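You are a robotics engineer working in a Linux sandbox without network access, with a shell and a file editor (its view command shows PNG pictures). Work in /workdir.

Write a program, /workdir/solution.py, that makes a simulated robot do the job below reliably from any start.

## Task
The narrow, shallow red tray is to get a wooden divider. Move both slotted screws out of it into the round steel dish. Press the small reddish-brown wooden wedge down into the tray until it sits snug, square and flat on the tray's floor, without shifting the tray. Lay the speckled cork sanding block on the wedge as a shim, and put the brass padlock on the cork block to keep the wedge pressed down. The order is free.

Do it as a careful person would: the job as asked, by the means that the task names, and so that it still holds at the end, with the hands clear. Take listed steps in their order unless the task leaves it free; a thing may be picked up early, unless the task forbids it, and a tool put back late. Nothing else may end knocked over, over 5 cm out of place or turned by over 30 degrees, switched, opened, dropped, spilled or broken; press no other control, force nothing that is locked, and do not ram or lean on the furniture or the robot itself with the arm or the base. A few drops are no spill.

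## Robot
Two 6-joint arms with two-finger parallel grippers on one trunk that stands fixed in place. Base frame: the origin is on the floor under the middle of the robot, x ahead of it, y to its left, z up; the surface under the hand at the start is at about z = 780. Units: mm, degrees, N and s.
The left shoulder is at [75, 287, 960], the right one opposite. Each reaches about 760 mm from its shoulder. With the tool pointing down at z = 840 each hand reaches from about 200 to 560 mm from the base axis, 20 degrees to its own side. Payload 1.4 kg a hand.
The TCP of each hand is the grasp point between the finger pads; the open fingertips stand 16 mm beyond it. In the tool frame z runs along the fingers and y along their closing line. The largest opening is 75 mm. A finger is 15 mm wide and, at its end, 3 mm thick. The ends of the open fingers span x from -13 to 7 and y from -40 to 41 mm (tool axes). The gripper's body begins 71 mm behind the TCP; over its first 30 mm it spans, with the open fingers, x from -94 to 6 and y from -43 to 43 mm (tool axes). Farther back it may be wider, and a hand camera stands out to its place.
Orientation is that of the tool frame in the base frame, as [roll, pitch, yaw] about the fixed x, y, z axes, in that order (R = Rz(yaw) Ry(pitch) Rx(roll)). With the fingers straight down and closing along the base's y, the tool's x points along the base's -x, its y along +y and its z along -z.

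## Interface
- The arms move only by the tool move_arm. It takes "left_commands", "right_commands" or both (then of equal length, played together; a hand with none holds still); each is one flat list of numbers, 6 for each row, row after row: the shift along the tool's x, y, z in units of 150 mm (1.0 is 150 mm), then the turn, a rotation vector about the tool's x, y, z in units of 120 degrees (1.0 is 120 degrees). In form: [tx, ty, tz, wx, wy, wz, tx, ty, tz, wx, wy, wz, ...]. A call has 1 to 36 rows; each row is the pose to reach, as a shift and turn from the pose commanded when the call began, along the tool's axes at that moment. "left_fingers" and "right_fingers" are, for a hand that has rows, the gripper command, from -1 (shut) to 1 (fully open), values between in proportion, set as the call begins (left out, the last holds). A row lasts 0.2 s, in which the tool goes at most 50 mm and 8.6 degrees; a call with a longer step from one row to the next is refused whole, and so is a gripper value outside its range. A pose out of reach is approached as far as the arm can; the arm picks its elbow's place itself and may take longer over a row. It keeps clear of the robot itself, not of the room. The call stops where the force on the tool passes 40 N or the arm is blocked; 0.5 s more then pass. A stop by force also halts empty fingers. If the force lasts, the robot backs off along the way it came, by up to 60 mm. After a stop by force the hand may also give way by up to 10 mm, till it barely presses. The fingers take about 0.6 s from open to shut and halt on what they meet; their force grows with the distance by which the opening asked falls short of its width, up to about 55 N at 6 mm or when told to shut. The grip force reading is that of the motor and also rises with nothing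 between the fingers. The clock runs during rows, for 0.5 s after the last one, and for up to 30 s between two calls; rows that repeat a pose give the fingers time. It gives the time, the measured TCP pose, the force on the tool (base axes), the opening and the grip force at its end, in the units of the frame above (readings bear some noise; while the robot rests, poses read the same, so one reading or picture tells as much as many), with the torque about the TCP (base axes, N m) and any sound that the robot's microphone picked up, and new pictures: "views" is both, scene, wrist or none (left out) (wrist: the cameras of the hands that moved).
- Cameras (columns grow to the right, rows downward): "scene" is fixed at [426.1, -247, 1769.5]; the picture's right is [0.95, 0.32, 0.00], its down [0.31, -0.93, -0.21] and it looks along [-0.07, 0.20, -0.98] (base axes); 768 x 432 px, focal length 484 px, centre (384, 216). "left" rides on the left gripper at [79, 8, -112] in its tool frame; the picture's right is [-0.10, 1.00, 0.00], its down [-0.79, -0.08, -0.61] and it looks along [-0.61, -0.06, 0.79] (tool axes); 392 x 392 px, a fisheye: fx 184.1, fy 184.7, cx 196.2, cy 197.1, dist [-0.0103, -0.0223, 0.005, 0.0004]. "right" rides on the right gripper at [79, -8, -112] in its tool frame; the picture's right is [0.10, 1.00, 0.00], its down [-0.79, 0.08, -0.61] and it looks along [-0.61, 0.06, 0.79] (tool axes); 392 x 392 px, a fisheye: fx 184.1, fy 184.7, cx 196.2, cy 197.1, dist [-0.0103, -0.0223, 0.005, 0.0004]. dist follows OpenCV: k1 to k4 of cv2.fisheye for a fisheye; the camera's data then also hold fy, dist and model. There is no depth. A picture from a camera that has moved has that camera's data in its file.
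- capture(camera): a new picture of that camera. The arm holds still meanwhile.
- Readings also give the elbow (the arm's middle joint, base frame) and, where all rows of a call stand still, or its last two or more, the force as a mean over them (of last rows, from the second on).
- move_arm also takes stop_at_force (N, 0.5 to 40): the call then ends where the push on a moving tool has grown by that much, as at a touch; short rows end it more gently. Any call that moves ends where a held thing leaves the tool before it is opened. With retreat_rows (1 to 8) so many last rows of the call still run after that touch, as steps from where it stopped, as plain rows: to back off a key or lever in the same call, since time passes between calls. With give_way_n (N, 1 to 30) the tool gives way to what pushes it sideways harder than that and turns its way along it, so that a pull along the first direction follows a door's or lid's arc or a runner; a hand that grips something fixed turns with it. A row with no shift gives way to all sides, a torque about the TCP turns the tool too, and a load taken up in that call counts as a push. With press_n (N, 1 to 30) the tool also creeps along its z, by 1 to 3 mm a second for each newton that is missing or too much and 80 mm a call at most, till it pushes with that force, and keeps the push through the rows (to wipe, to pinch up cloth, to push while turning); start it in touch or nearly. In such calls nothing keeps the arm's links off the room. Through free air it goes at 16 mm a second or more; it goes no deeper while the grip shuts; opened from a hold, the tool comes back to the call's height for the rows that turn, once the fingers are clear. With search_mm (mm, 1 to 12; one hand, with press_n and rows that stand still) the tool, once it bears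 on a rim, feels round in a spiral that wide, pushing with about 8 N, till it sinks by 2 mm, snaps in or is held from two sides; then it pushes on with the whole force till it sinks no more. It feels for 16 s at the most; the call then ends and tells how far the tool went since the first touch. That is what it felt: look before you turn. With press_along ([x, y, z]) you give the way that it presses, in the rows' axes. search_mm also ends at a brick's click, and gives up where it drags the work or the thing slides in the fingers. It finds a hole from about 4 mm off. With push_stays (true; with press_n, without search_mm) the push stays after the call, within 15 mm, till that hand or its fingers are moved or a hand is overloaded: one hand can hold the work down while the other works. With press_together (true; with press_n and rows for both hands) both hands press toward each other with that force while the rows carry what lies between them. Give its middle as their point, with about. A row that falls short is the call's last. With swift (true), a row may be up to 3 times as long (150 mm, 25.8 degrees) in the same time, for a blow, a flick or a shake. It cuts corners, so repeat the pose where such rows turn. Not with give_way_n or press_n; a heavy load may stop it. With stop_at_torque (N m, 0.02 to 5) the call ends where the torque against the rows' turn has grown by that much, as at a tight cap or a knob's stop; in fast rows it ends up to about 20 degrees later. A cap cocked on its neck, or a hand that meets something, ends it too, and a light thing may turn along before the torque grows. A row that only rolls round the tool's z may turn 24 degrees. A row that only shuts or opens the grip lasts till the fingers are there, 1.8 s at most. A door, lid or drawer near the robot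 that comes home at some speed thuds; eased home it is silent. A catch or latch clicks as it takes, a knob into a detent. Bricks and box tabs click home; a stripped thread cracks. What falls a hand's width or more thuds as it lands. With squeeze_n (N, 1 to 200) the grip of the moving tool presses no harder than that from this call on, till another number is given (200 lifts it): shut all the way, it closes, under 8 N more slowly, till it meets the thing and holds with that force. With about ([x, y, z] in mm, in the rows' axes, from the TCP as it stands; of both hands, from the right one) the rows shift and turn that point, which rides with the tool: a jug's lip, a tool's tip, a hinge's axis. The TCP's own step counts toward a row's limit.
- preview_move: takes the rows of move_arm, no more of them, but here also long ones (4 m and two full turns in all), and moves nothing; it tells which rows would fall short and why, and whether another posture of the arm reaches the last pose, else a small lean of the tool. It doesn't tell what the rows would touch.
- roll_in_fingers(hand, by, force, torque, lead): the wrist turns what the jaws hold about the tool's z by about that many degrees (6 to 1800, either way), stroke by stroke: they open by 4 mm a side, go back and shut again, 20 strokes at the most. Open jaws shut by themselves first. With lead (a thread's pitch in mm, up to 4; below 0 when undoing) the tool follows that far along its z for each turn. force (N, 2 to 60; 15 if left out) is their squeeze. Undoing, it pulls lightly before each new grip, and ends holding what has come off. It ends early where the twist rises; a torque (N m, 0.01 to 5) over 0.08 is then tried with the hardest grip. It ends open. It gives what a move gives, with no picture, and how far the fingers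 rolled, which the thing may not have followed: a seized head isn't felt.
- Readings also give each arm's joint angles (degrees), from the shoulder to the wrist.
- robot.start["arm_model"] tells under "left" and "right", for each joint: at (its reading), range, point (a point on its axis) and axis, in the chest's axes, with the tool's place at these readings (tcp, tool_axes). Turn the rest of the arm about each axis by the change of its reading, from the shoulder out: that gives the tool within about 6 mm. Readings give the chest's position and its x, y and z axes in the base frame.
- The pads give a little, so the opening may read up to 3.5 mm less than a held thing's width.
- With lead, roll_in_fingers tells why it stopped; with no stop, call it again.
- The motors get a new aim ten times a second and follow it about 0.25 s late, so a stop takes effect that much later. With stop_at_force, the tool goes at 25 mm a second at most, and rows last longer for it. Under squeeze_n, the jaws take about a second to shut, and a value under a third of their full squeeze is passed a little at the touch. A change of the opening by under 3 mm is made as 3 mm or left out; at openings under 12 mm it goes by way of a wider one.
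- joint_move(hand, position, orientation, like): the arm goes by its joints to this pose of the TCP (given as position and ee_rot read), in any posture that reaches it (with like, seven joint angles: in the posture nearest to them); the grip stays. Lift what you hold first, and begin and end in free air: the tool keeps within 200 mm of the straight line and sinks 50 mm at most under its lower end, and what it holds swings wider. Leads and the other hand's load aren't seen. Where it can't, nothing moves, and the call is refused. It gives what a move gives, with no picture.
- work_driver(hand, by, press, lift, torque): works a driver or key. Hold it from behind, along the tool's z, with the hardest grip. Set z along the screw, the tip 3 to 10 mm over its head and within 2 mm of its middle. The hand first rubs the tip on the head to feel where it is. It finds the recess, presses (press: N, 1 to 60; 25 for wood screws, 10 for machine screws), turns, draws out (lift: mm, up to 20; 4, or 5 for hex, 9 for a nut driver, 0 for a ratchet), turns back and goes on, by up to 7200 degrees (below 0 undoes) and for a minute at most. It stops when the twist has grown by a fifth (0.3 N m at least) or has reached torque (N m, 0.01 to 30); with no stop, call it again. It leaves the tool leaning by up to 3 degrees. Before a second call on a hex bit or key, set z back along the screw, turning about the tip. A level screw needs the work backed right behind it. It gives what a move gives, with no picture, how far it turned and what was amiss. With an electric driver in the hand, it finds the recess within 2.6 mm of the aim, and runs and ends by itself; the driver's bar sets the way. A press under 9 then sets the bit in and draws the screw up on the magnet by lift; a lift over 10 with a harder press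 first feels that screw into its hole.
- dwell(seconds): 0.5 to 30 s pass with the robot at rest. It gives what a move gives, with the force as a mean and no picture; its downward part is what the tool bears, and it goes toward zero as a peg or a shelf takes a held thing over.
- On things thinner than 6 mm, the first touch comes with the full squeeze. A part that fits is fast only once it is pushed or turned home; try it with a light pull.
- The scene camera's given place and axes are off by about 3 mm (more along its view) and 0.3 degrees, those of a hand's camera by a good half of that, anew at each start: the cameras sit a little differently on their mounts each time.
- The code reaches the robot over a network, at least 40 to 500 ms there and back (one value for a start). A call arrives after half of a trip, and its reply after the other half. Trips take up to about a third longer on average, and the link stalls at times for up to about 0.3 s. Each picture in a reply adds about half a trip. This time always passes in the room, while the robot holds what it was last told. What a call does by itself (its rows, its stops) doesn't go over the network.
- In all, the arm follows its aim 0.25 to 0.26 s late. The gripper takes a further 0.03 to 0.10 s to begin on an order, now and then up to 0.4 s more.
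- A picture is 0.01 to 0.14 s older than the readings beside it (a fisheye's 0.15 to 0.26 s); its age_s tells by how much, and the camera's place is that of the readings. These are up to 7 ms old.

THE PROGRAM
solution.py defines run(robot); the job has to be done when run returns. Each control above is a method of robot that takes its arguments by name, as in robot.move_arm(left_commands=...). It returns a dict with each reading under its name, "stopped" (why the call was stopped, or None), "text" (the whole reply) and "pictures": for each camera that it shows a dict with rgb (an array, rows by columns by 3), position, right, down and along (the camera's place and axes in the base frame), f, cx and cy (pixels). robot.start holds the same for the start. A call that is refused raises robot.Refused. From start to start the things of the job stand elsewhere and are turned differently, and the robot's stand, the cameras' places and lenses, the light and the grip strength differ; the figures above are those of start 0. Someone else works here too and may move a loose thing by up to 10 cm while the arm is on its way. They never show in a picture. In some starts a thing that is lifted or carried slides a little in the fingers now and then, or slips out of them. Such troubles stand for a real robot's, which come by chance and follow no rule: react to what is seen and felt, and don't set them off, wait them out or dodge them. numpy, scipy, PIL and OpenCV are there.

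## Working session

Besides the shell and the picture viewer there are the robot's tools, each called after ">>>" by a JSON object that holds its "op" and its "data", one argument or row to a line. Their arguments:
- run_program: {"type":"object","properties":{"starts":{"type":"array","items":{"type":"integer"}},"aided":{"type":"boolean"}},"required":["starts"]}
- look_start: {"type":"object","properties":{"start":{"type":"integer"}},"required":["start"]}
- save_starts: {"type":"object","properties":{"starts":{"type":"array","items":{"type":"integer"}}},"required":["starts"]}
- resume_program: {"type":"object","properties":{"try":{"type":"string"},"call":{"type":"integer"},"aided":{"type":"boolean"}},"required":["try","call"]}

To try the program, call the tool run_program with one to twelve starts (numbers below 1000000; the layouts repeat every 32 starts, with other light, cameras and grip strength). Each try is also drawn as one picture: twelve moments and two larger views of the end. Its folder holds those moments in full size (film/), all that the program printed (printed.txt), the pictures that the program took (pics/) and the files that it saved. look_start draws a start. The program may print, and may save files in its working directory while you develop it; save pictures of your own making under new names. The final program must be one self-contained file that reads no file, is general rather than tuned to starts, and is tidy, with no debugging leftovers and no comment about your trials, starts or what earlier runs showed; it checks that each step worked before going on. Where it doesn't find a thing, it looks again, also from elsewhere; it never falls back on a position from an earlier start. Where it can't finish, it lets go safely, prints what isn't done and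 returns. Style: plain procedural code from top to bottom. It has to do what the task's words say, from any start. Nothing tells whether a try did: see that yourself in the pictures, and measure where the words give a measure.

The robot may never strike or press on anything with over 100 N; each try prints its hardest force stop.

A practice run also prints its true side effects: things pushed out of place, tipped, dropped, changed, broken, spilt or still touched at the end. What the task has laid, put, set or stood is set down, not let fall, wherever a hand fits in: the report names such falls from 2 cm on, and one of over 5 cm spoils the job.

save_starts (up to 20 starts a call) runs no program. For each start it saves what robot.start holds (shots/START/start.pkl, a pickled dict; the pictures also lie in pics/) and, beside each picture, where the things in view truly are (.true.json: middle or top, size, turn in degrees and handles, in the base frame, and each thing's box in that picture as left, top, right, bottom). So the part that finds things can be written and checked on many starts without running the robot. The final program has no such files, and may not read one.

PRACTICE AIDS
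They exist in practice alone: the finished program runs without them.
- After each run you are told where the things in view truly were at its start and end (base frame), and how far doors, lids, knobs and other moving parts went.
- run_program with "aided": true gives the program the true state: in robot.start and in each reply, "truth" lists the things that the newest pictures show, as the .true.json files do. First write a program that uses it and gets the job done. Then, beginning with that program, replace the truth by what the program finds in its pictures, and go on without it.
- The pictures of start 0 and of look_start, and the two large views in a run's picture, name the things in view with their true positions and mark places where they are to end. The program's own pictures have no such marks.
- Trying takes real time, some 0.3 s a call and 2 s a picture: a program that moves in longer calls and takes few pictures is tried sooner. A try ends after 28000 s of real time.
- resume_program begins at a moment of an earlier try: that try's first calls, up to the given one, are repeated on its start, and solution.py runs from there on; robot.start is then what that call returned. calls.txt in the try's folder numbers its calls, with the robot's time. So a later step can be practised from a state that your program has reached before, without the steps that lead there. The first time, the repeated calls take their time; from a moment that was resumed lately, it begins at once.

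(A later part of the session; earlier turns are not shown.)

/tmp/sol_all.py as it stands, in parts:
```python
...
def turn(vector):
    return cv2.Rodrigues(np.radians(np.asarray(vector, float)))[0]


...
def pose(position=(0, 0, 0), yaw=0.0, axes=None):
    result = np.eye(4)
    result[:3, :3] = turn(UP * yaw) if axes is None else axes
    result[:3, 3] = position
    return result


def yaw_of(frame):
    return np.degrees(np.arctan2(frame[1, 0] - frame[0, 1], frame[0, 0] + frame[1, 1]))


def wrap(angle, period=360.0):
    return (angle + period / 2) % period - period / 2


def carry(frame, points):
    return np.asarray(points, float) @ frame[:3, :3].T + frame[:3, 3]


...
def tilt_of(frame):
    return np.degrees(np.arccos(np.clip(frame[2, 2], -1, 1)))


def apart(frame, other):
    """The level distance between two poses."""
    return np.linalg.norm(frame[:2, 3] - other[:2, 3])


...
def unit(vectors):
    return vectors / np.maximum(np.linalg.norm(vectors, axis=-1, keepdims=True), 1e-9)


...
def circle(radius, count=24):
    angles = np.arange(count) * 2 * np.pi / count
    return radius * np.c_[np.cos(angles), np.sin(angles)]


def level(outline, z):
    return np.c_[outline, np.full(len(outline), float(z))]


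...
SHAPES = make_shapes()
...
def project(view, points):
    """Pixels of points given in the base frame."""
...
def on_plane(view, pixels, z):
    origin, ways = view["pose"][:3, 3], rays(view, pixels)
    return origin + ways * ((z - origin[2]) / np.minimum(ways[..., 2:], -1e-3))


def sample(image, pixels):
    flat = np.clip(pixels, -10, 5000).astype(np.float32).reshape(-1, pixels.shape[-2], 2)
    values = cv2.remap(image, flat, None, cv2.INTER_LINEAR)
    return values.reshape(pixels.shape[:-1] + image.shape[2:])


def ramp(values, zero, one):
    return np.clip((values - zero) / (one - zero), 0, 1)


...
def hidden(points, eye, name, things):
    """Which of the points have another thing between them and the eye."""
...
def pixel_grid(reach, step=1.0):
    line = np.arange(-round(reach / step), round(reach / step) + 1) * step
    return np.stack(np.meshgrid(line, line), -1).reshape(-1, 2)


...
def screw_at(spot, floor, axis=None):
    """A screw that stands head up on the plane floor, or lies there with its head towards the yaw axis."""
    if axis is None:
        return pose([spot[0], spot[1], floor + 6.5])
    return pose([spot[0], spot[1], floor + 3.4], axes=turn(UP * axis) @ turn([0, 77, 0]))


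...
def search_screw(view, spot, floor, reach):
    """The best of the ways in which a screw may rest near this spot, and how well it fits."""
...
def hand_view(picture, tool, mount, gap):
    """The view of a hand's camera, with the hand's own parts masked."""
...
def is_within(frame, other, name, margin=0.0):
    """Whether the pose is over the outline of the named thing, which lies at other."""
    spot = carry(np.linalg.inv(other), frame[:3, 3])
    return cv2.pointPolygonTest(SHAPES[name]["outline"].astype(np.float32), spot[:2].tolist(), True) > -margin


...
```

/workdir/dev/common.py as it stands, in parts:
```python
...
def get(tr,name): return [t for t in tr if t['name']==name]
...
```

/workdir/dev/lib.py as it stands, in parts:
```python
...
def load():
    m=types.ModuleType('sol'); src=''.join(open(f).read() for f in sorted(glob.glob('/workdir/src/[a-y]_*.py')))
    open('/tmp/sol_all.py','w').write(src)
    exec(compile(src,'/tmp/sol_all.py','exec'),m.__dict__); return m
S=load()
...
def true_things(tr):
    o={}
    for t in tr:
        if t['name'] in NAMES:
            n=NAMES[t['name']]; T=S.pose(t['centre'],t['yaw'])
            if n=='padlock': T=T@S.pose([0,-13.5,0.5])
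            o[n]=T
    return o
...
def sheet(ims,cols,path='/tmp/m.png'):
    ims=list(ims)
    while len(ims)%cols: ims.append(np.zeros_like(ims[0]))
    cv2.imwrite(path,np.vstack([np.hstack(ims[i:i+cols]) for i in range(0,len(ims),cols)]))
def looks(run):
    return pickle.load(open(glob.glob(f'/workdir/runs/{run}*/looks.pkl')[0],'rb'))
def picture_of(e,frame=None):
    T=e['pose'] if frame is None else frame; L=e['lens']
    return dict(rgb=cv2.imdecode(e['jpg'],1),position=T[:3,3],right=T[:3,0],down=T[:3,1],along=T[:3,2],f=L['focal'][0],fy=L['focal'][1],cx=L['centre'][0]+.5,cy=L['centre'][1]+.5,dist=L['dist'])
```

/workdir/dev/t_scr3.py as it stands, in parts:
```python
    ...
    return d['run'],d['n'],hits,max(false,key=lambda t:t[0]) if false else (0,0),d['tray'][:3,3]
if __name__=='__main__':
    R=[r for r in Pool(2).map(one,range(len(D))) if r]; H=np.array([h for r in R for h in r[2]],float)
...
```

```bash
cd /workdir/dev; cat > t_est.py <<'EOF'
from lib import *
import re
rows=[]
for d in sum([sorted(glob.glob(f'/workdir/runs/{r}_start*')) for r in sys.argv[1:]],[]):
    L=pickle.load(open(d+'/looks.pkl','rb')); lines=open(d+'/log.txt').read().split('\n')
    for i,line in enumerate(lines):
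        m=re.match(r'\s*(\d+)\s+\S+\s+GRIP gap (\S+)',line)
        if not m: continue
        n,gap=int(m[1]),float(m[2]); es=[e for e in L if e['n']<n]; e=es[-1]
        if 'screw' not in e['things']: continue
        T=e['things']['screw']; tt=true_things(e['truth'])
        if 'tray' not in tt: continue
        A=e['things']['tray']; B=tt['tray']
        if abs(S.wrap(S.yaw_of(A)-S.yaw_of(B)))>90: B=B@S.pose(yaw=180)
        sc=[(S.carry(A@np.linalg.inv(B),t['centre']),t['tilt']) for t in e['truth'] if t['name']=='slotted screw']
        if not sc: continue
        c,tilt=min(sc,key=lambda q:np.linalg.norm(q[0]-T[:3,3]))
        side=e['tool'][:3,1]; fwd=np.cross(side,S.UP); dd=c-T[:3,3]
        ax=np.degrees(np.arccos(np.clip(S.unit(T[:2,2])@fwd[:2],-1,1))) if abs(T[2,2])<.7 else -1
        score=[l.split()[3] for l in lines[:i] if re.match(r'\s*\d+\s+\S+\s+screw ',l)][-2:]
        loc=S.carry(np.linalg.inv(A),c)
        rows.append(f"{'ok ' if gap>2 else 'BAD'} est {S.tilt_of(T):3.0f} true {tilt:3.0f} ax {ax:4.0f} true-est f{dd@fwd:5.1f} s{dd@side:5.1f} lean {180-S.tilt_of(e['tool']):2.0f} at {loc[0]:3.0f},{loc[1]:3.0f} {' '.join(score)} {d.split('start')[1]}@{e['n']}")
print('\n'.join(sorted(rows)))
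EOF
python t_est.py 022
```

```text
BAD est   0 true  78 ax   -1 true-est f  6.0 s -1.2 lean 10 at -26,-16 0.77 0.50 46@199
BAD est   0 true  78 ax   -1 true-est f  6.8 s -1.6 lean 10 at  -8,  7 0.74 0.78 46@103
BAD est   0 true  78 ax   -1 true-est f  7.2 s  0.7 lean 18 at -32,  0 0.89 0.80 46@154
BAD est   0 true  78 ax   -1 true-est f  7.6 s  0.6 lean 10 at  -2,  6 0.80 0.76 46@94
BAD est   0 true  78 ax   -1 true-est f  7.6 s -0.9 lean 35 at  26, -1 0.81 0.67 21@223
BAD est   0 true  78 ax   -1 true-est f  8.5 s -0.6 lean 24 at  18, -3 0.81 0.75 8@57
BAD est   0 true  78 ax   -1 true-est f  8.7 s -0.1 lean 30 at  14,  2 0.76 0.64 21@74
BAD est   0 true  78 ax   -1 true-est f 10.0 s  1.0 lean 24 at -36,  9 0.86 0.79 46@139
BAD est   0 true  78 ax   -1 true-est f 10.2 s  0.5 lean 24 at -36,  8 0.84 0.80 46@128
BAD est   0 true  78 ax   -1 true-est f 16.1 s  0.8 lean 39 at  13,  2 0.72 0.72 8@25
BAD est  77 true  78 ax    7 true-est f -2.1 s  0.0 lean 39 at -20,  4 0.92 0.94 21@204
BAD est  77 true  78 ax   17 true-est f -1.7 s -0.4 lean 10 at -26,  1 0.94 0.95 46@171
BAD est  77 true  78 ax   17 true-est f -1.9 s  0.2 lean 39 at -23, -2 0.80 0.82 21@30
BAD est  77 true  78 ax   17 true-est f -2.7 s  0.6 lean 39 at -29, -1 0.95 0.93 21@20
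BAD est  77 true  78 ax   21 true-est f -2.9 s -0.1 lean 35 at   8, -6 0.95 0.90 21@232
BAD est  77 true  78 ax   38 true-est f  0.7 s  1.3 lean 10 at -30,-21 0.65 0.65 46@86
BAD est  77 true  78 ax   65 true-est f -1.4 s  0.8 lean 24 at -20, 10 0.96 0.94 46@179
BAD est  77 true  78 ax   82 true-est f -4.4 s -1.0 lean 35 at  12,-16 0.72 0.73 21@247
BAD est  77 true  78 ax  107 true-est f -0.7 s  0.1 lean 39 at  -7,  7 0.84 0.76 46@110
BAD est  77 true  78 ax  150 true-est f -1.5 s -1.9 lean 30 at  30,-15 0.82 0.77 46@191
BAD est  77 true  78 ax  151 true-est f  3.7 s  6.2 lean 24 at -30, -3 0.54 0.52 8@49
BAD est  77 true  78 ax  157 true-est f -1.0 s  0.8 lean 35 at   4,  4 0.56 0.73 46@52
BAD est  77 true  79 ax  180 true-est f -3.8 s -0.6 lean 39 at  28, 19 0.81 0.49 46@17
BAD est 180 true  78 ax   -1 true-est f -1.6 s -2.2 lean 24 at   6, 11 0.53 0.63 46@61
BAD est 180 true  78 ax   -1 true-est f -4.2 s  1.4 lean 24 at -30,  4 0.76 0.71 8@42
ok  est   0 true   0 ax   -1 true-est f  0.4 s -0.5 lean 18 at  25, -1 0.96 0.97 46@7
ok  est   0 true   0 ax   -1 true-est f  0.4 s -0.9 lean 39 at  22, -0 0.84 0.78 21@43
ok  est   0 true   0 ax   -1 true-est f  1.1 s -0.6 lean 10 at -25, -0 0.96 0.96 8@7
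ok  est   0 true   0 ax   -1 true-est f  1.3 s  0.2 lean 35 at  11, -3 0.90 0.93 21@119
ok  est   0 true   0 ax   -1 true-est f  1.6 s -0.0 lean 35 at -21, -0 0.95 0.85 21@11
ok  est   0 true   0 ax   -1 true-est f -0.2 s -0.2 lean 24 at  20,  0 0.95 0.95 8@15
ok  est   0 true  78 ax   -1 true-est f  4.7 s  1.8 lean 10 at  13,  2 0.85 0.79 8@33
ok  est  77 true  78 ax    2 true-est f -2.4 s  0.6 lean 39 at -27,  0 0.93 0.95 21@179
ok  est  77 true  78 ax    4 true-est f  1.6 s  1.2 lean 18 at  13, -1 0.77 0.76 46@43
ok  est  77 true  78 ax    4 true-est f  5.0 s -1.4 lean 30 at  29,  2 0.74 0.72 21@215
ok  est  77 true  78 ax    6 true-est f  5.2 s -0.2 lean 35 at  17,  1 0.76 0.77 21@191
ok  est  77 true  78 ax    8 true-est f  4.7 s  0.0 lean 24 at -36,  8 0.88 0.78 46@146
ok  est  77 true  78 ax    8 true-est f -1.2 s  0.0 lean 39 at -22,  9 0.89 0.91 21@168
ok  est  77 true  78 ax    9 true-est f  2.1 s -0.9 lean 18 at -28,  4 0.80 0.80 46@162
ok  est  77 true  78 ax   11 true-est f -1.6 s -0.2 lean 29 at  18,  1 0.96 0.98 46@77
ok  est  77 true  78 ax   18 true-est f  3.5 s  0.8 lean 18 at  -7,  7 0.83 0.82 46@119
ok  est  77 true  78 ax   20 true-est f -4.4 s  1.2 lean 39 at  33, -9 0.74 0.74 46@25
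ok  est  77 true  78 ax   24 true-est f -2.8 s  1.1 lean 39 at  35, -1 0.93 0.82 46@68
ok  est  77 true  78 ax   40 true-est f -1.8 s -0.7 lean 23 at  21, 13 0.91 0.92 46@34
ok  est  77 true  78 ax   59 true-est f  0.2 s  3.8 lean 39 at  12, -4 0.79 0.69 21@98
ok  est  77 true  78 ax  147 true-est f -3.8 s  4.2 lean 39 at   2,-25 0.59 0.49 21@131
ok  est  77 true  78 ax  150 true-est f -2.4 s -1.1 lean 35 at  11, -2 0.78 0.68 21@84
ok  est  77 true  78 ax  152 true-est f -1.5 s -3.4 lean 39 at  -4, -2 0.91 0.91 21@147
ok  est  77 true  78 ax  157 true-est f -3.6 s  1.1 lean 30 at  36, 21 0.77 0.78 21@256
ok  est  77 true  78 ax  163 true-est f -3.7 s  4.8 lean 35 at  17,  6 0.86 0.85 21@106
ok  est  77 true  78 ax  169 true-est f -7.4 s -0.4 lean 24 at  29,  4 0.81 0.82 21@54
ok  est  77 true  78 ax  179 true-est f  0.4 s  1.3 lean 30 at  20, -3 0.92 0.96 21@63
```

```bash
cd /workdir/dev; cat > t_scrset.py <<'EOF'
from lib import *
# data set of screw sightings: picture, view pose, true centre in the map frame
D=[]
for d in sum([sorted(glob.glob(f'/workdir/runs/{r}_start*')) for r in sys.argv[1:]],[]):
    try: L=pickle.load(open(d+'/looks.pkl','rb'))
    except Exception: continue
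    last=None
    for e in L:
        if e['held'] or not e['truth'] or e['n']==last or 'tray' not in e['seen']: continue
        last=e['n']; tt=true_things(e['truth'])
        if 'tray' not in tt: continue
        A=e['seen']['tray']; B=tt['tray']
        if abs(S.wrap(S.yaw_of(A)-S.yaw_of(B)))>90: B=B@S.pose(yaw=180)
        M=S.pose([*A[:2,3],786],S.yaw_of(A))@np.linalg.inv(B)
        sc=[dict(c=S.carry(M,t['centre']),tilt=t['tilt'],yaw=t['yaw'],raw=tuple(t['centre']),size=t.get('size'),box=t.get('box')) for t in e['truth'] if t['name']=='slotted screw']
        sc=[s for s in sc if np.linalg.norm(s['c']-e['pose'][:3,3])<260 and not('dish' in e['things'] and np.linalg.norm((s['c']-e['things']['dish'][:3,3])[:2])<52)]
        if sc: D.append(dict(run=d.split('/')[-1],e={k:e[k] for k in ('n','pose','mount','gap','lens','jpg','things','tool','seen')},screws=sc))
pickle.dump(D,open('/tmp/screws.pkl','wb')); print(len(D),'views',sum(s['tilt']>30 for q in D for s in q['screws']),'lying',sum(s['tilt']<30 for q in D for s in q['screws']),'standing')
EOF
python t_scrset.py 013 014 017 018 019 021 022
cat > t_scrshow.py <<'EOF'
from lib import *
D=pickle.load(open('/tmp/screws.pkl','rb')); rng=np.random.default_rng(int(sys.argv[1])); ims=[]
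for k in rng.permutation(len(D)):
    q=D[k]; e=q['e']
    for s in q['screws']:
        dist=np.linalg.norm(s['c']-e['pose'][:3,3])
        if not 30<s['tilt']<150 or S.apart(S.pose(s['c']),e['tool'])>25 or e['tool'][2,3]<812 or len(ims)>=16: continue
        p=picture_of(e); v=S.hand_view(p,e['pose']@np.linalg.inv(e['mount']),e['mount'],e['gap'])
        c=S.project(v,s['c']).round().astype(int); sl=np.s_[c[1]-16:c[1]+16,c[0]-16:c[0]+16]
        rgb=v['rgb'][sl]; g=np.log((rgb[...,1]+8)/(rgb[...,0]+8)); g=(g-np.median(g))/(0-np.median(g))
        up=lambda a:cv2.resize(a,None,fx=5,fy=5,interpolation=cv2.INTER_CUBIC)
        gr=lambda a:cv2.cvtColor(np.clip(up(a.astype(np.float32))*255,0,255).astype(np.uint8),cv2.COLOR_GRAY2BGR)
        im=np.vstack([up(p['rgb'][sl][:,:,::-1]),gr((v['like']['screw']*v['free'])[sl]),gr(g*1.3+.15)]); cv2.putText(im,f"{k} {dist:.0f}",(2,14),0,.45,(0,255,255),1); ims.append(im)
sheet(ims,8)
EOF
python t_scrshow.py 1
```

```text
1193 views 1274 lying 780 standing
```

View /tmp/m.png

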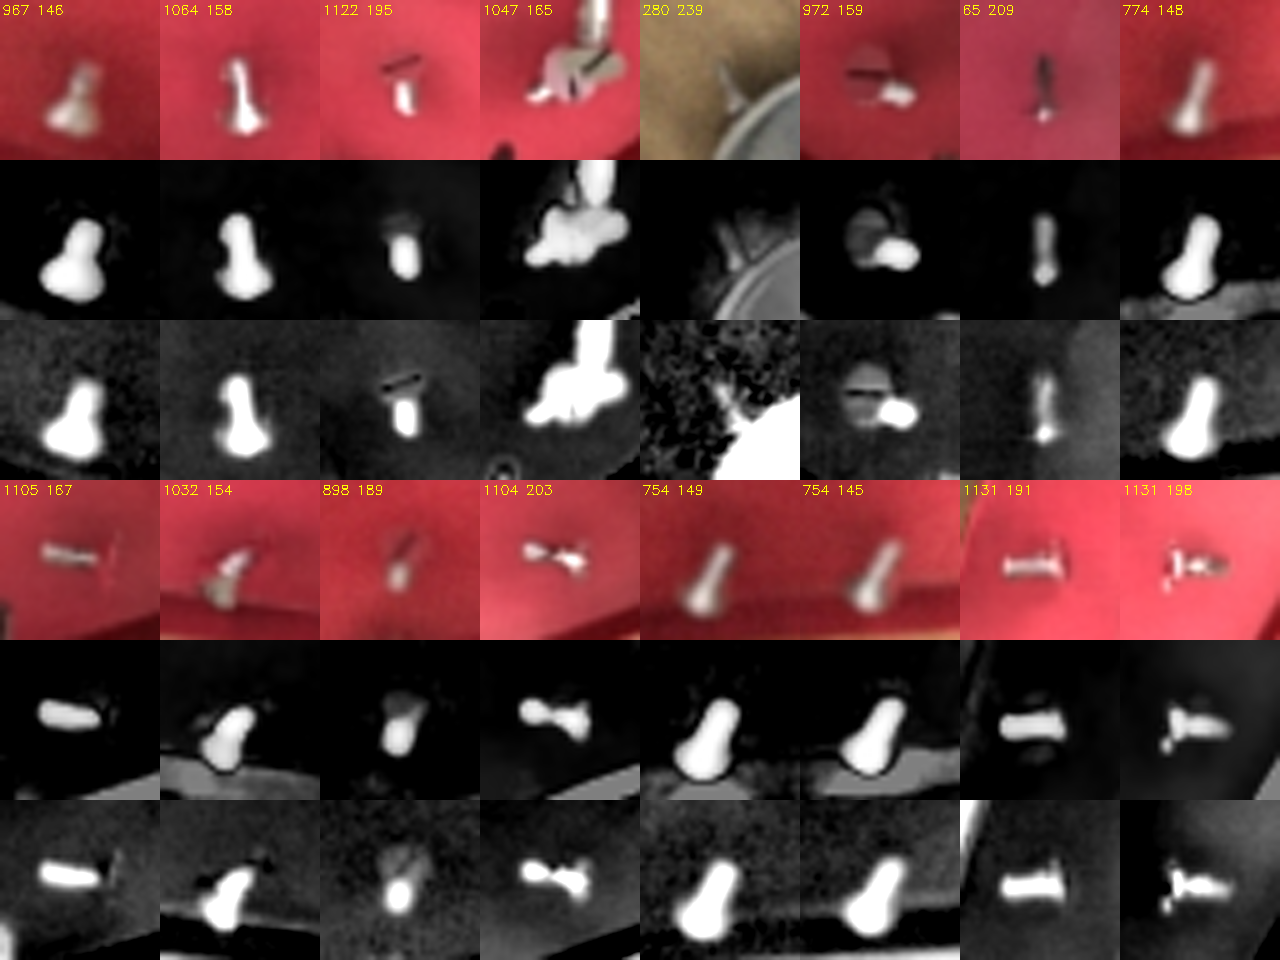

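```bash
cd /workdir/dev; cat > t_scrcache.py <<'EOF'
from lib import *
D=pickle.load(open('/tmp/screws.pkl','rb')); C=[]
for k,q in enumerate(D):
    e=q['e']; v=None
    for s in q['screws']:
        dist=np.linalg.norm(s['c']-e['pose'][:3,3]); way=S.unit(s['c']-e['pose'][:3,3])
        if dist>235 or e['tool'][2,3]<812 or any(0<np.linalg.norm(o['c']-s['c'])<15 for o in q['screws']): continue
        things={n:T for n,T in e['things'].items() if n in S.THINGS}
        if S.hidden(s['c'][None]+[0,0,1],e['pose'][:3,3],None,things)[0]: continue
        if v is None: p=picture_of(e); v=S.hand_view(p,e['pose']@np.linalg.inv(e['mount']),e['mount'],e['gap'])
        c=S.project(v,s['c']).round().astype(int)
        if c.min()<45 or c.max()>347: continue
        sl=np.s_[c[1]-45:c[1]+45,c[0]-45:c[0]+45]
        if v['free'][sl][38:52,38:52].min()<1: continue
        intray=S.is_within(S.pose(s['c']),things['tray'],'tray')
        C.append(dict(k=k,run=q['run'],n=e['n'],s=s,dist=dist,way=way,floor=784 if intray else 780,rgb=v['rgb'][sl],things=things,
            view=dict(pose=v['pose'],dist=v['dist'],focal=v['focal'],centre=v['centre']-(c-45),free=v['free'][sl].copy(),like={'screw':v['like']['screw'][sl].copy()})))
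pickle.dump(C,open('/tmp/scache.pkl','wb')); print(len(C),sum(30<c['s']['tilt']<150 for c in C),len({(c['run'],c['s']['raw']) for c in C if 30<c['s']['tilt']<150}))
EOF
time python t_scrcache.py
cat > t_scrtpl.py <<'EOF'
from lib import *
C=pickle.load(open('/tmp/scache.pkl','rb'))
def surface(profile):
    P,N=[],[]
    for a,b in zip(profile,profile[1:]):
        al=S.unit(np.subtract(b,a)*1.)
        for r,z in np.linspace(a,b,int(np.linalg.norm(np.subtract(b,a))/.3)+2):
            ring=S.circle(1,int(r*21)+3); P.append(S.level(r*ring,z)); N.append(S.level(-al[1]*ring,al[0]))
    return np.vstack(P),np.vstack(N)
P,N=surface([(0,6.5),(5,6.5),(2,3),(2,-6.5),(0,-6.5)])
def render(view,frame,step,lo,hi,base,blur,sat):
    way=S.unit(frame[:3,3]-view['pose'][:3,3]); n=N@frame[:3,:3].T; f=n@way
    keep=np.flatnonzero(f<0); pts=S.carry(frame,P[keep]); order=np.argsort(-pts@way)
    sky=base+(1-base)*S.ramp(way[2]-2*f[keep]*n[keep,2],lo,hi)
    cells=((S.project(view,pts)-S.project(view,frame[:3,3]))/step+30).round().astype(int).clip(0,60)
    im=np.zeros((61,61),np.float32); im[cells[order,1],cells[order,0]]=sky[order]
    return np.minimum(cv2.GaussianBlur(im,(0,0),blur/step),sat)
def hyps(spot,floor):
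    st=S.screw_at(spot,floor); return [st,st@S.pose(axes=S.turn([180,0,0]))]+[S.screw_at(spot,floor,a) for a in range(0,360,15)]
def maps(c,par,feat=None,reach=8):
    view=c['view']; spot=c['s']['c']; middle=S.project(view,spot); step=.4*view['focal'][0]/c['dist']; sl=int(reach/.4)
    spots=middle+step*S.pixel_grid(30+sl).reshape(61+2*sl,-1,2)
    patch=S.sample(((view['like']['screw'] if feat is None else feat(c))*view['free']).astype(np.float32),spots)
    out=[]
    for H in hyps(spot,c['floor']):
        sc=cv2.matchTemplate(patch,render(view,H,step,*par),cv2.TM_CCOEFF_NORMED); _,s,_,b=cv2.minMaxLoc(sc)
        out.append((s,S.pose(S.on_plane(view,middle+step*(np.array(b)-sl),H[2,3]),axes=H[:3,:3])))
    return out
def cls(t): return 0 if t<30 else 2 if t>150 else 1
def report(name,res,sub):
    r=np.array([(cls(c['s']['tilt']),cls(S.tilt_of(T)),np.linalg.norm((T[:3,3]-c['s']['c'])[:2]),s) for (s,T),c in zip(res,sub)])
    print(name,*[f"| c{k}: n{(r[:,0]==k).sum()} right {np.mean(r[r[:,0]==k,1]==k):.2f} <2mm {np.mean(r[r[:,0]==k,2]<2):.2f} <3 {np.mean(r[r[:,0]==k,2]<3):.2f} score {np.percentile(r[r[:,0]==k,3],[10,50]).round(2)}" for k in (0,1)],flush=True)
rng=np.random.default_rng(0); idx=rng.permutation(len(C))
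sub=[C[i] for i in idx if cls(C[i]['s']['tilt'])==1][:220]+[C[i] for i in idx if cls(C[i]['s']['tilt'])==0][:80]
if __name__=='__main__':
    report('old',[S.search_screw(c['view'],c['s']['c'],c['floor'],8) for c in sub],sub)
    for par in [(-.2,.2,.1,1,1),(-.2,.2,.1,1,.6),(-.5,.1,.1,1,.6),(0,.4,.1,1,.6),(-.2,.2,.0,1,.6)]:
        report(str(par),[max(maps(c,par),key=lambda t:t[0]) for c in sub],sub)
EOF
time python t_scrtpl.py
```

```text
1312 722 147
old | c0: n80 right 1.00 <2mm 0.96 <3 0.97 score [0.96 0.99] | c1: n220 right 0.72 <2mm 0.36 <3 0.52 score [0.68 0.85]
(-0.2, 0.2, 0.1, 1, 1) | c0: n80 right 0.40 <2mm 0.70 <3 0.89 score [0.82 0.85] | c1: n220 right 0.80 <2mm 0.54 <3 0.65 score [0.73 0.88]
(-0.2, 0.2, 0.1, 1, 0.6) | c0: n80 right 0.39 <2mm 0.69 <3 0.89 score [0.85 0.88] | c1: n220 right 0.90 <2mm 0.61 <3 0.73 score [0.73 0.89]
(-0.5, 0.1, 0.1, 1, 0.6) | c0: n80 right 0.33 <2mm 0.68 <3 0.89 score [0.87 0.9 ] | c1: n220 right 0.89 <2mm 0.60 <3 0.68 score [0.72 0.89]
(0, 0.4, 0.1, 1, 0.6) | c0: n80 right 0.45 <2mm 0.68 <3 0.90 score [0.83 0.87] | c1: n220 right 0.88 <2mm 0.55 <3 0.71 score [0.72 0.87]
(-0.2, 0.2, 0.0, 1, 0.6) | c0: n80 right 0.36 <2mm 0.78 <3 0.89 score [0.82 0.86] | c1: n220 right 0.90 <2mm 0.50 <3 0.66 score [0.72 0.87]
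real	0m56.984s
user	0m46.645s
sys	0m10.514s

real	0m38.811s
user	0m38.884s
sys	0m0.092s
```

```bash
cd /workdir/dev; cat > t_scrshow.py <<'EOF'
from t_scrtpl import *
rng=np.random.default_rng(int(sys.argv[1])); ims=[]; seen=set()
for want,count in ((0,10),(1,40)):
    L=[]
    for i in rng.permutation(len(C)):
        c=C[i]; key=(c['run'],c['s']['raw'])
        if cls(c['s']['tilt'])!=want or c['dist']>165 or key in seen or len(L)>=count: continue
        seen.add(key); L.append(c)
    for c in sorted(L,key=lambda c:c['way'][2]):
        im=cv2.resize(c['rgb'][32:58,32:58,::-1].astype(np.uint8),None,fx=5,fy=5,interpolation=cv2.INTER_CUBIC); cv2.putText(im,f"{np.degrees(np.arccos(-c['way'][2])):.0f}",(2,12),0,.4,(0,255,255),1); ims.append(im)
sheet(ims,10)
EOF
python t_scrshow.py 1
```

```text
(no output)
```

View /tmp/m.png

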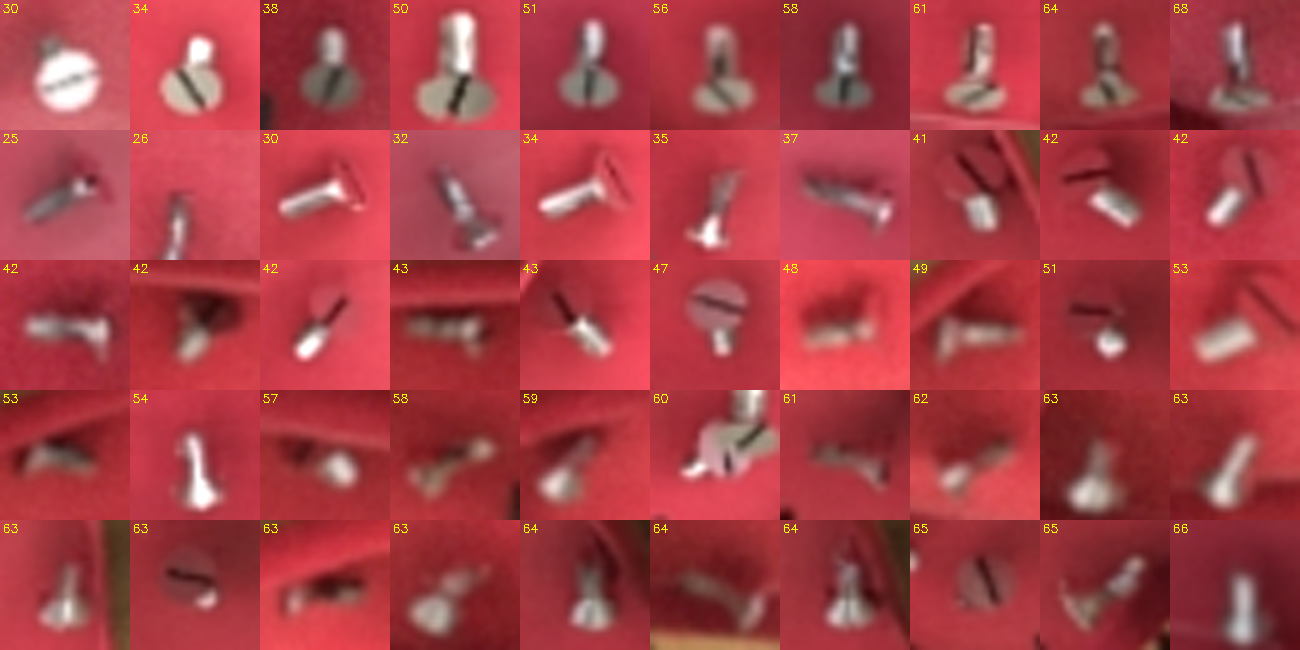

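```bash
cd /workdir/dev; python - <<'EOF'
s=open('t_scrtpl.py').read()
s=s.replace("def render(view,frame,step,lo,hi,base,blur,sat):","def render(view,frame,step,lo,hi,base,blur,sat,face=0,cone=1):")
s=s.replace("    cells=","    sky=np.where(abs(N[keep,2])<.01,1,np.where(N[keep,2]>.99,np.maximum(sky,face),sky*cone))\n    cells=")
s=s[:s.index("if __name__")]+'''
def ratio(c,gain=1.):
    rgb=cv2.GaussianBlur(c['rgb'],(0,0),.5); med=cv2.medianBlur(rgb.astype(np.uint8),17)+0.
    ch=np.log(rgb+15)-np.log(med+15); light=ch.mean(-1); tint=np.linalg.norm(ch-light[...,None],axis=-1)
    return tint,light
FE={'like':None,
 'tint':lambda c:np.minimum(ratio(c)[0],.6),
 'tint+dark':lambda c:np.minimum(ratio(c)[0]+np.maximum(-ratio(c)[1],0),.6),
 'tint+abs':lambda c:np.minimum(ratio(c)[0]+.5*abs(ratio(c)[1]),.9),
 'sqrt':lambda c:np.sqrt(np.maximum(ratio(c)[0]+.5*abs(ratio(c)[1])-.03,0))}
if __name__=='__main__':
    for fe,par in eval(sys.argv[1]):
        report(fe+str(par),[max(maps(c,par,FE[fe]),key=lambda t:t[0]) for c in sub],sub)
'''
open('t_scrtpl.py','w').write(s)
EOF
export OMP_NUM_THREADS=1; (python t_scrtpl.py "[(f,(-.2,.2,.1,1,.8,.1)) for f in FE]" > /tmp/o1 & python t_scrtpl.py "[('like',p) for p in [(-.2,.2,.1,1,.6,.1),(-.2,.2,.1,1,.6,.25),(0,.5,.1,1,.6,.2),(.2,.7,.1,1,.6,.2),(-.2,.2,.0,1,.6,.15)]]" > /tmp/o2; wait); cat /tmp/o1 /tmp/o2
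```

```text
like(-0.2, 0.2, 0.1, 1, 0.8, 0.1) | c0: n80 right 1.00 <2mm 0.96 <3 0.97 score [0.95 0.97] | c1: n220 right 0.95 <2mm 0.56 <3 0.74 score [0.71 0.89]
tint(-0.2, 0.2, 0.1, 1, 0.8, 0.1) | c0: n80 right 1.00 <2mm 0.94 <3 0.97 score [0.93 0.98] | c1: n220 right 0.93 <2mm 0.59 <3 0.72 score [0.69 0.89]
tint+dark(-0.2, 0.2, 0.1, 1, 0.8, 0.1) | c0: n80 right 0.96 <2mm 0.89 <3 0.95 score [0.91 0.96] | c1: n220 right 0.87 <2mm 0.44 <3 0.52 score [0.61 0.82]
tint+abs(-0.2, 0.2, 0.1, 1, 0.8, 0.1) | c0: n80 right 0.99 <2mm 0.93 <3 0.96 score [0.92 0.97] | c1: n220 right 0.92 <2mm 0.57 <3 0.67 score [0.65 0.87]
sqrt(-0.2, 0.2, 0.1, 1, 0.8, 0.1) | c0: n80 right 0.99 <2mm 0.93 <3 0.96 score [0.89 0.94] | c1: n220 right 0.85 <2mm 0.55 <3 0.65 score [0.6  0.82]
like(-0.2, 0.2, 0.1, 1, 0.6, 0.1) | c0: n80 right 1.00 <2mm 0.96 <3 0.97 score [0.96 0.98] | c1: n220 right 0.95 <2mm 0.56 <3 0.72 score [0.7  0.89]
like(-0.2, 0.2, 0.1, 1, 0.6, 0.25) | c0: n80 right 1.00 <2mm 0.96 <3 0.97 score [0.96 0.98] | c1: n220 right 0.96 <2mm 0.60 <3 0.73 score [0.7  0.88]
like(0, 0.5, 0.1, 1, 0.6, 0.2) | c0: n80 right 1.00 <2mm 0.96 <3 0.97 score [0.96 0.98] | c1: n220 right 0.95 <2mm 0.51 <3 0.66 score [0.69 0.87]
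like(0.2, 0.7, 0.1, 1, 0.6, 0.2) | c0: n80 right 0.99 <2mm 0.96 <3 0.96 score [0.94 0.98] | c1: n220 right 0.92 <2mm 0.41 <3 0.60 score [0.68 0.86]
like(-0.2, 0.2, 0.0, 1, 0.6, 0.15) | c0: n80 right 1.00 <2mm 0.96 <3 0.97 score [0.95 0.98] | c1: n220 right 0.95 <2mm 0.59 <3 0.72 score [0.69 0.88]
```

```bash
cd /workdir/dev; cat > t_scrbad.py <<'EOF'
from t_scrtpl import *
par=(-.2,.2,.05,1,.6,.2); ims=[]; E=[]
for c in sub[:220]:
    s,T=max(maps(c,par),key=lambda t:t[0]); d=c['s']['c']-T[:3,3]; f=S.unit(c['way'][:2])
    E.append((S.unit(T[:2,2])@f,d[:2]@f,d[:2]@S.unit(T[:2,2]),np.degrees(np.arccos(-c['way'][2])),c['dist'],s,d[2]))
    if np.linalg.norm(d[:2])>2.5 and len(ims)<40:
        im=cv2.resize(c['rgb'][29:61,29:61,::-1].astype(np.uint8),None,fx=5,fy=5,interpolation=cv2.INTER_CUBIC)
        px=lambda p:((S.project(c['view'],p)-29+.5)*5).round().astype(np.int32)
        cv2.polylines(im,[px(S.carry(T,S.SHAPES['screw']['rings'][0]))],True,(0,255,0)); cv2.polylines(im,[px(S.carry(T,[[0,0,6.5],[0,0,-6.5]]))],False,(0,255,0)); cv2.circle(im,tuple(map(int,px(c['s']['c']))),2,(255,100,0),-1)
        cv2.putText(im,f"{E[-1][3]:.0f} {s:.2f} {np.linalg.norm(d[:2]):.1f} {c['run'][:3]}",(2,12),0,.4,(0,255,255),1); ims.append(im)
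sheet(ims,8); E=np.array(E)
for lo,hi in ((-1.1,-.7),(-.7,0),(0,.7),(.7,1.1)):
    m=(E[:,0]>lo)&(E[:,0]<=hi); print(lo,hi,m.sum(),'along view',np.percentile(E[m,1],[10,50,90]),'along axis',np.percentile(E[m,2],[10,50,90]),E[m,6].mean())
for lo,hi in ((0,40),(40,50),(50,60),(60,90)):
    m=(E[:,3]>lo)&(E[:,3]<=hi); print(lo,hi,m.sum(),np.percentile(E[m,1],[10,50,90]),np.percentile(E[m,5],[10,50]))
EOF
python t_scrbad.py
```

```text
-1.1 -0.7 79 along view [-4.64 -0.13  0.72] along axis [-0.69  0.11  3.98] -0.3113924050632698
-0.7 0 37 along view [-3.1  -0.63  2.65] along axis [-2.99 -0.41  1.42] -0.9621621621621443
0 0.7 37 along view [-1.81 -0.36  1.21] along axis [-3.34 -1.49 -0.03] -0.45675675675673466
0.7 1.1 67 along view [-3.06 -0.8   0.61] along axis [-4.33 -1.03  0.69] -0.2059701492537103
0 40 58 [-1.68 -0.13  1.11] [0.74 0.92]
40 50 72 [-1.53 -0.08  1.37] [0.69 0.89]
50 60 59 [-4.43 -0.93  0.78] [0.68 0.86]
60 90 31 [-12.06  -1.17   0.01] [0.74 0.81]
```

View /tmp/m.png

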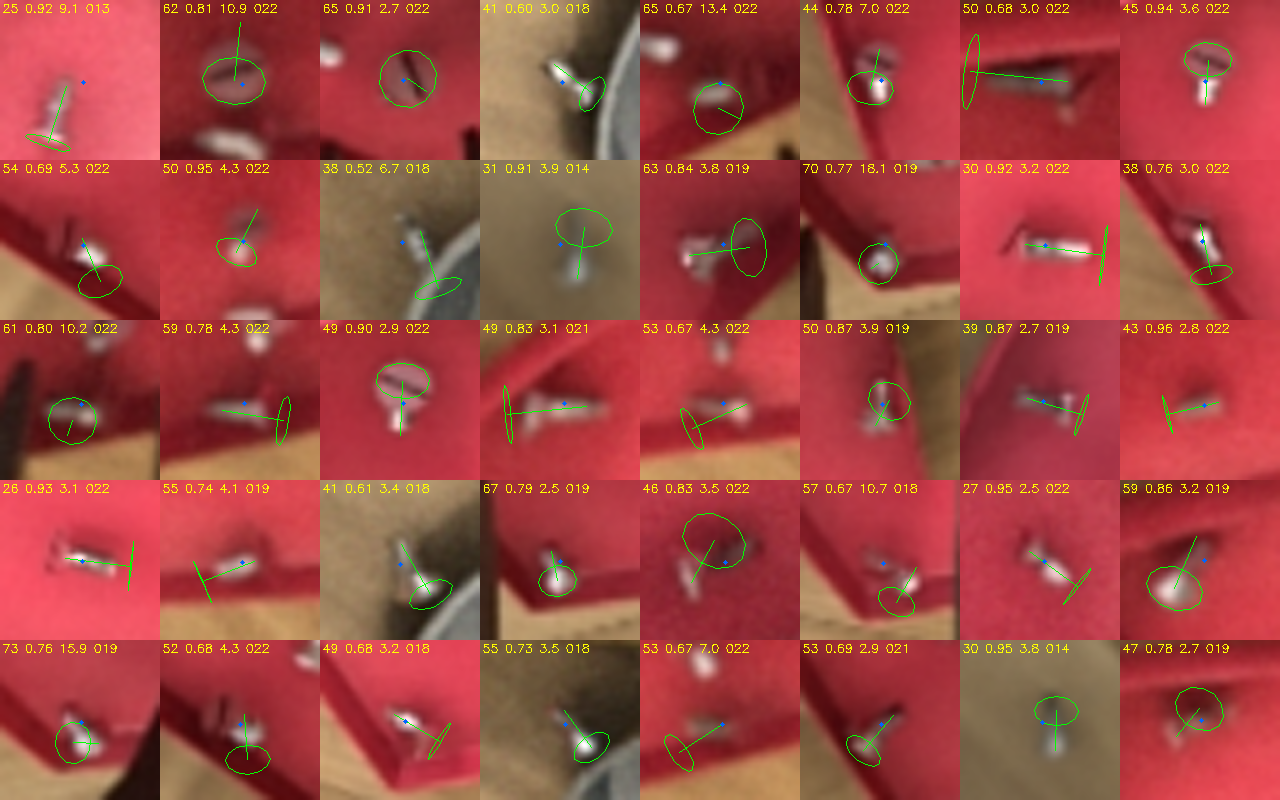

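```bash
cd /workdir/dev; cat > t_scrfuse.py <<'EOF'
from t_scrtpl import *
G={}
for c in C:
    if cls(c['s']['tilt'])==1 and c['run'][:3]>='019': G.setdefault((c['run'],c['s']['raw']),[]).append(c)
grid=S.pixel_grid(7,.5)
def vol(c,par,feat=None,reach=9):
    view=c['view']; spot=c['s']['c']; middle=S.project(view,spot); step=.4*view['focal'][0]/c['dist']; sl=int(reach/.4)
    spots=middle+step*S.pixel_grid(30+sl).reshape(61+2*sl,-1,2)
    patch=S.sample(((view['like']['screw'] if feat is None else feat(c))*view['free']).astype(np.float32),spots); out=[]
    for H in hyps(spot,c['floor']):
        sc=cv2.matchTemplate(patch,render(view,H,step,*par),cv2.TM_CCOEFF_NORMED)
        out.append(S.sample(sc,(S.project(view,H[:3,3]+S.level(grid,0))-middle)/step+sl))
    return np.array(out)
def ang(c): return np.degrees(np.arccos(-c['way'][2]))
def head(c): return np.degrees(np.arctan2(c['way'][1],c['way'][0]))
def pick(g,k):
    st=sorted([c for c in g if ang(c)<52],key=ang)
    if not st: return None
    ch=[st[0]]
    while len(ch)<k:
        c=max(st,key=lambda c:min(np.linalg.norm(c['way']-o['way']) for o in ch))
        if min(np.linalg.norm(c['way']-o['way']) for o in ch)<.25: return None
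        ch.append(c)
    return ch
groups=[g for g in G.values() if pick(g,2)]
def run(par,fe='like'):
    R={1:[],2:[],'2+o':[]}
    for g in groups:
        ch=pick(g,2); ob=[c for c in g if ang(c)>=52][:1]; V=[vol(c,par,FE[fe]) for c in ch+ob]
        for key,n in ((1,1),(2,2),('2+o',3)):
            v=np.mean(V[:n],0); h,i=np.unravel_index(v.argmax(),v.shape); R[key].append((h>=2,np.linalg.norm(grid[i]),v.max()))
    print(fe,par,len(groups),*[f"| {k}: right {r[:,0].mean():.2f} err {np.percentile(r[:,1],[50,80,95]).round(1)} sc {np.median(r[:,2]):.2f}" for k,r in ((k,np.array(r)) for k,r in R.items())],flush=True)
if __name__=='__main__':
    for a in eval(sys.argv[1]): run(*a)
EOF
export OMP_NUM_THREADS=1; (python t_scrfuse.py "[((-.2,.2,.05,1,.6,.2),),((-.6,0,.05,1,.6,.2),),((-.9,0,.1,1,.6,.2),),((-.6,0,.2,1,.6,.2),),((-.6,0,.05,1.4,.6,.2),),((-.6,0,.05,1,1,.2),)]" > /tmp/o1 & python t_scrfuse.py "[((-.6,0,.1,.8,1,.2),f) for f in FE]" > /tmp/o2; wait); cat /tmp/o1 /tmp/o2
```

```text
like (-0.2, 0.2, 0.05, 1, 0.6, 0.2) 67 | 1: right 0.99 err [1.1 2.5 3.6] sc 0.93 | 2: right 1.00 err [1.  1.8 3.3] sc 0.89 | 2+o: right 1.00 err [1.  1.6 3.3] sc 0.87
like (-0.6, 0, 0.05, 1, 0.6, 0.2) 67 | 1: right 0.99 err [1.1 2.5 4. ] sc 0.90 | 2: right 1.00 err [1.1 2.  2.7] sc 0.86 | 2+o: right 1.00 err [1.1 1.8 2.5] sc 0.85
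like (-0.9, 0, 0.1, 1, 0.6, 0.2) 67 | 1: right 0.99 err [1.1 2.7 4.2] sc 0.86 | 2: right 1.00 err [1.1 2.2 3.7] sc 0.83 | 2+o: right 1.00 err [1.4 2.4 3.5] sc 0.83
like (-0.6, 0, 0.2, 1, 0.6, 0.2) 67 | 1: right 0.99 err [1.1 2.5 4. ] sc 0.88 | 2: right 1.00 err [1.1 2.1 3.1] sc 0.86 | 2+o: right 1.00 err [1.1 2.1 3.2] sc 0.83
like (-0.6, 0, 0.05, 1.4, 0.6, 0.2) 67 | 1: right 0.99 err [1.1 2.5 4.1] sc 0.91 | 2: right 1.00 err [1.1 2.  2.7] sc 0.87 | 2+o: right 1.00 err [1.1 2.  2.5] sc 0.86
like (-0.6, 0, 0.05, 1, 1, 0.2) 67 | 1: right 0.97 err [1.4 2.7 4. ] sc 0.91 | 2: right 1.00 err [1.  1.6 2.4] sc 0.87 | 2+o: right 1.00 err [1.  1.8 2.5] sc 0.87
like (-0.6, 0, 0.1, 0.8, 1, 0.2) 67 | 1: right 0.97 err [1.4 2.2 4. ] sc 0.90 | 2: right 1.00 err [1.  1.6 2.6] sc 0.86 | 2+o: right 1.00 err [1.  1.6 2.5] sc 0.86
tint (-0.6, 0, 0.1, 0.8, 1, 0.2) 67 | 1: right 0.94 err [1.1 2.2 4.4] sc 0.91 | 2: right 0.96 err [1.  2.  4.5] sc 0.87 | 2+o: right 0.99 err [1.1 1.8 3. ] sc 0.86
tint+dark (-0.6, 0, 0.1, 0.8, 1, 0.2) 67 | 1: right 0.91 err [1.1 2.8 6.7] sc 0.88 | 2: right 0.93 err [1.  1.8 7.3] sc 0.83 | 2+o: right 0.97 err [1.  2.5 7.7] sc 0.81
tint+abs (-0.6, 0, 0.1, 0.8, 1, 0.2) 67 | 1: right 0.94 err [1.1 2.4 5.3] sc 0.90 | 2: right 0.96 err [1.  2.1 4.2] sc 0.85 | 2+o: right 0.97 err [1.1 2.  3.5] sc 0.84
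sqrt (-0.6, 0, 0.1, 0.8, 1, 0.2) 67 | 1: right 0.91 err [1.1 2.1 5.3] sc 0.86 | 2: right 0.94 err [1.  1.6 4.1] sc 0.84 | 2+o: right 0.96 err [1.  1.6 2.9] sc 0.81
```

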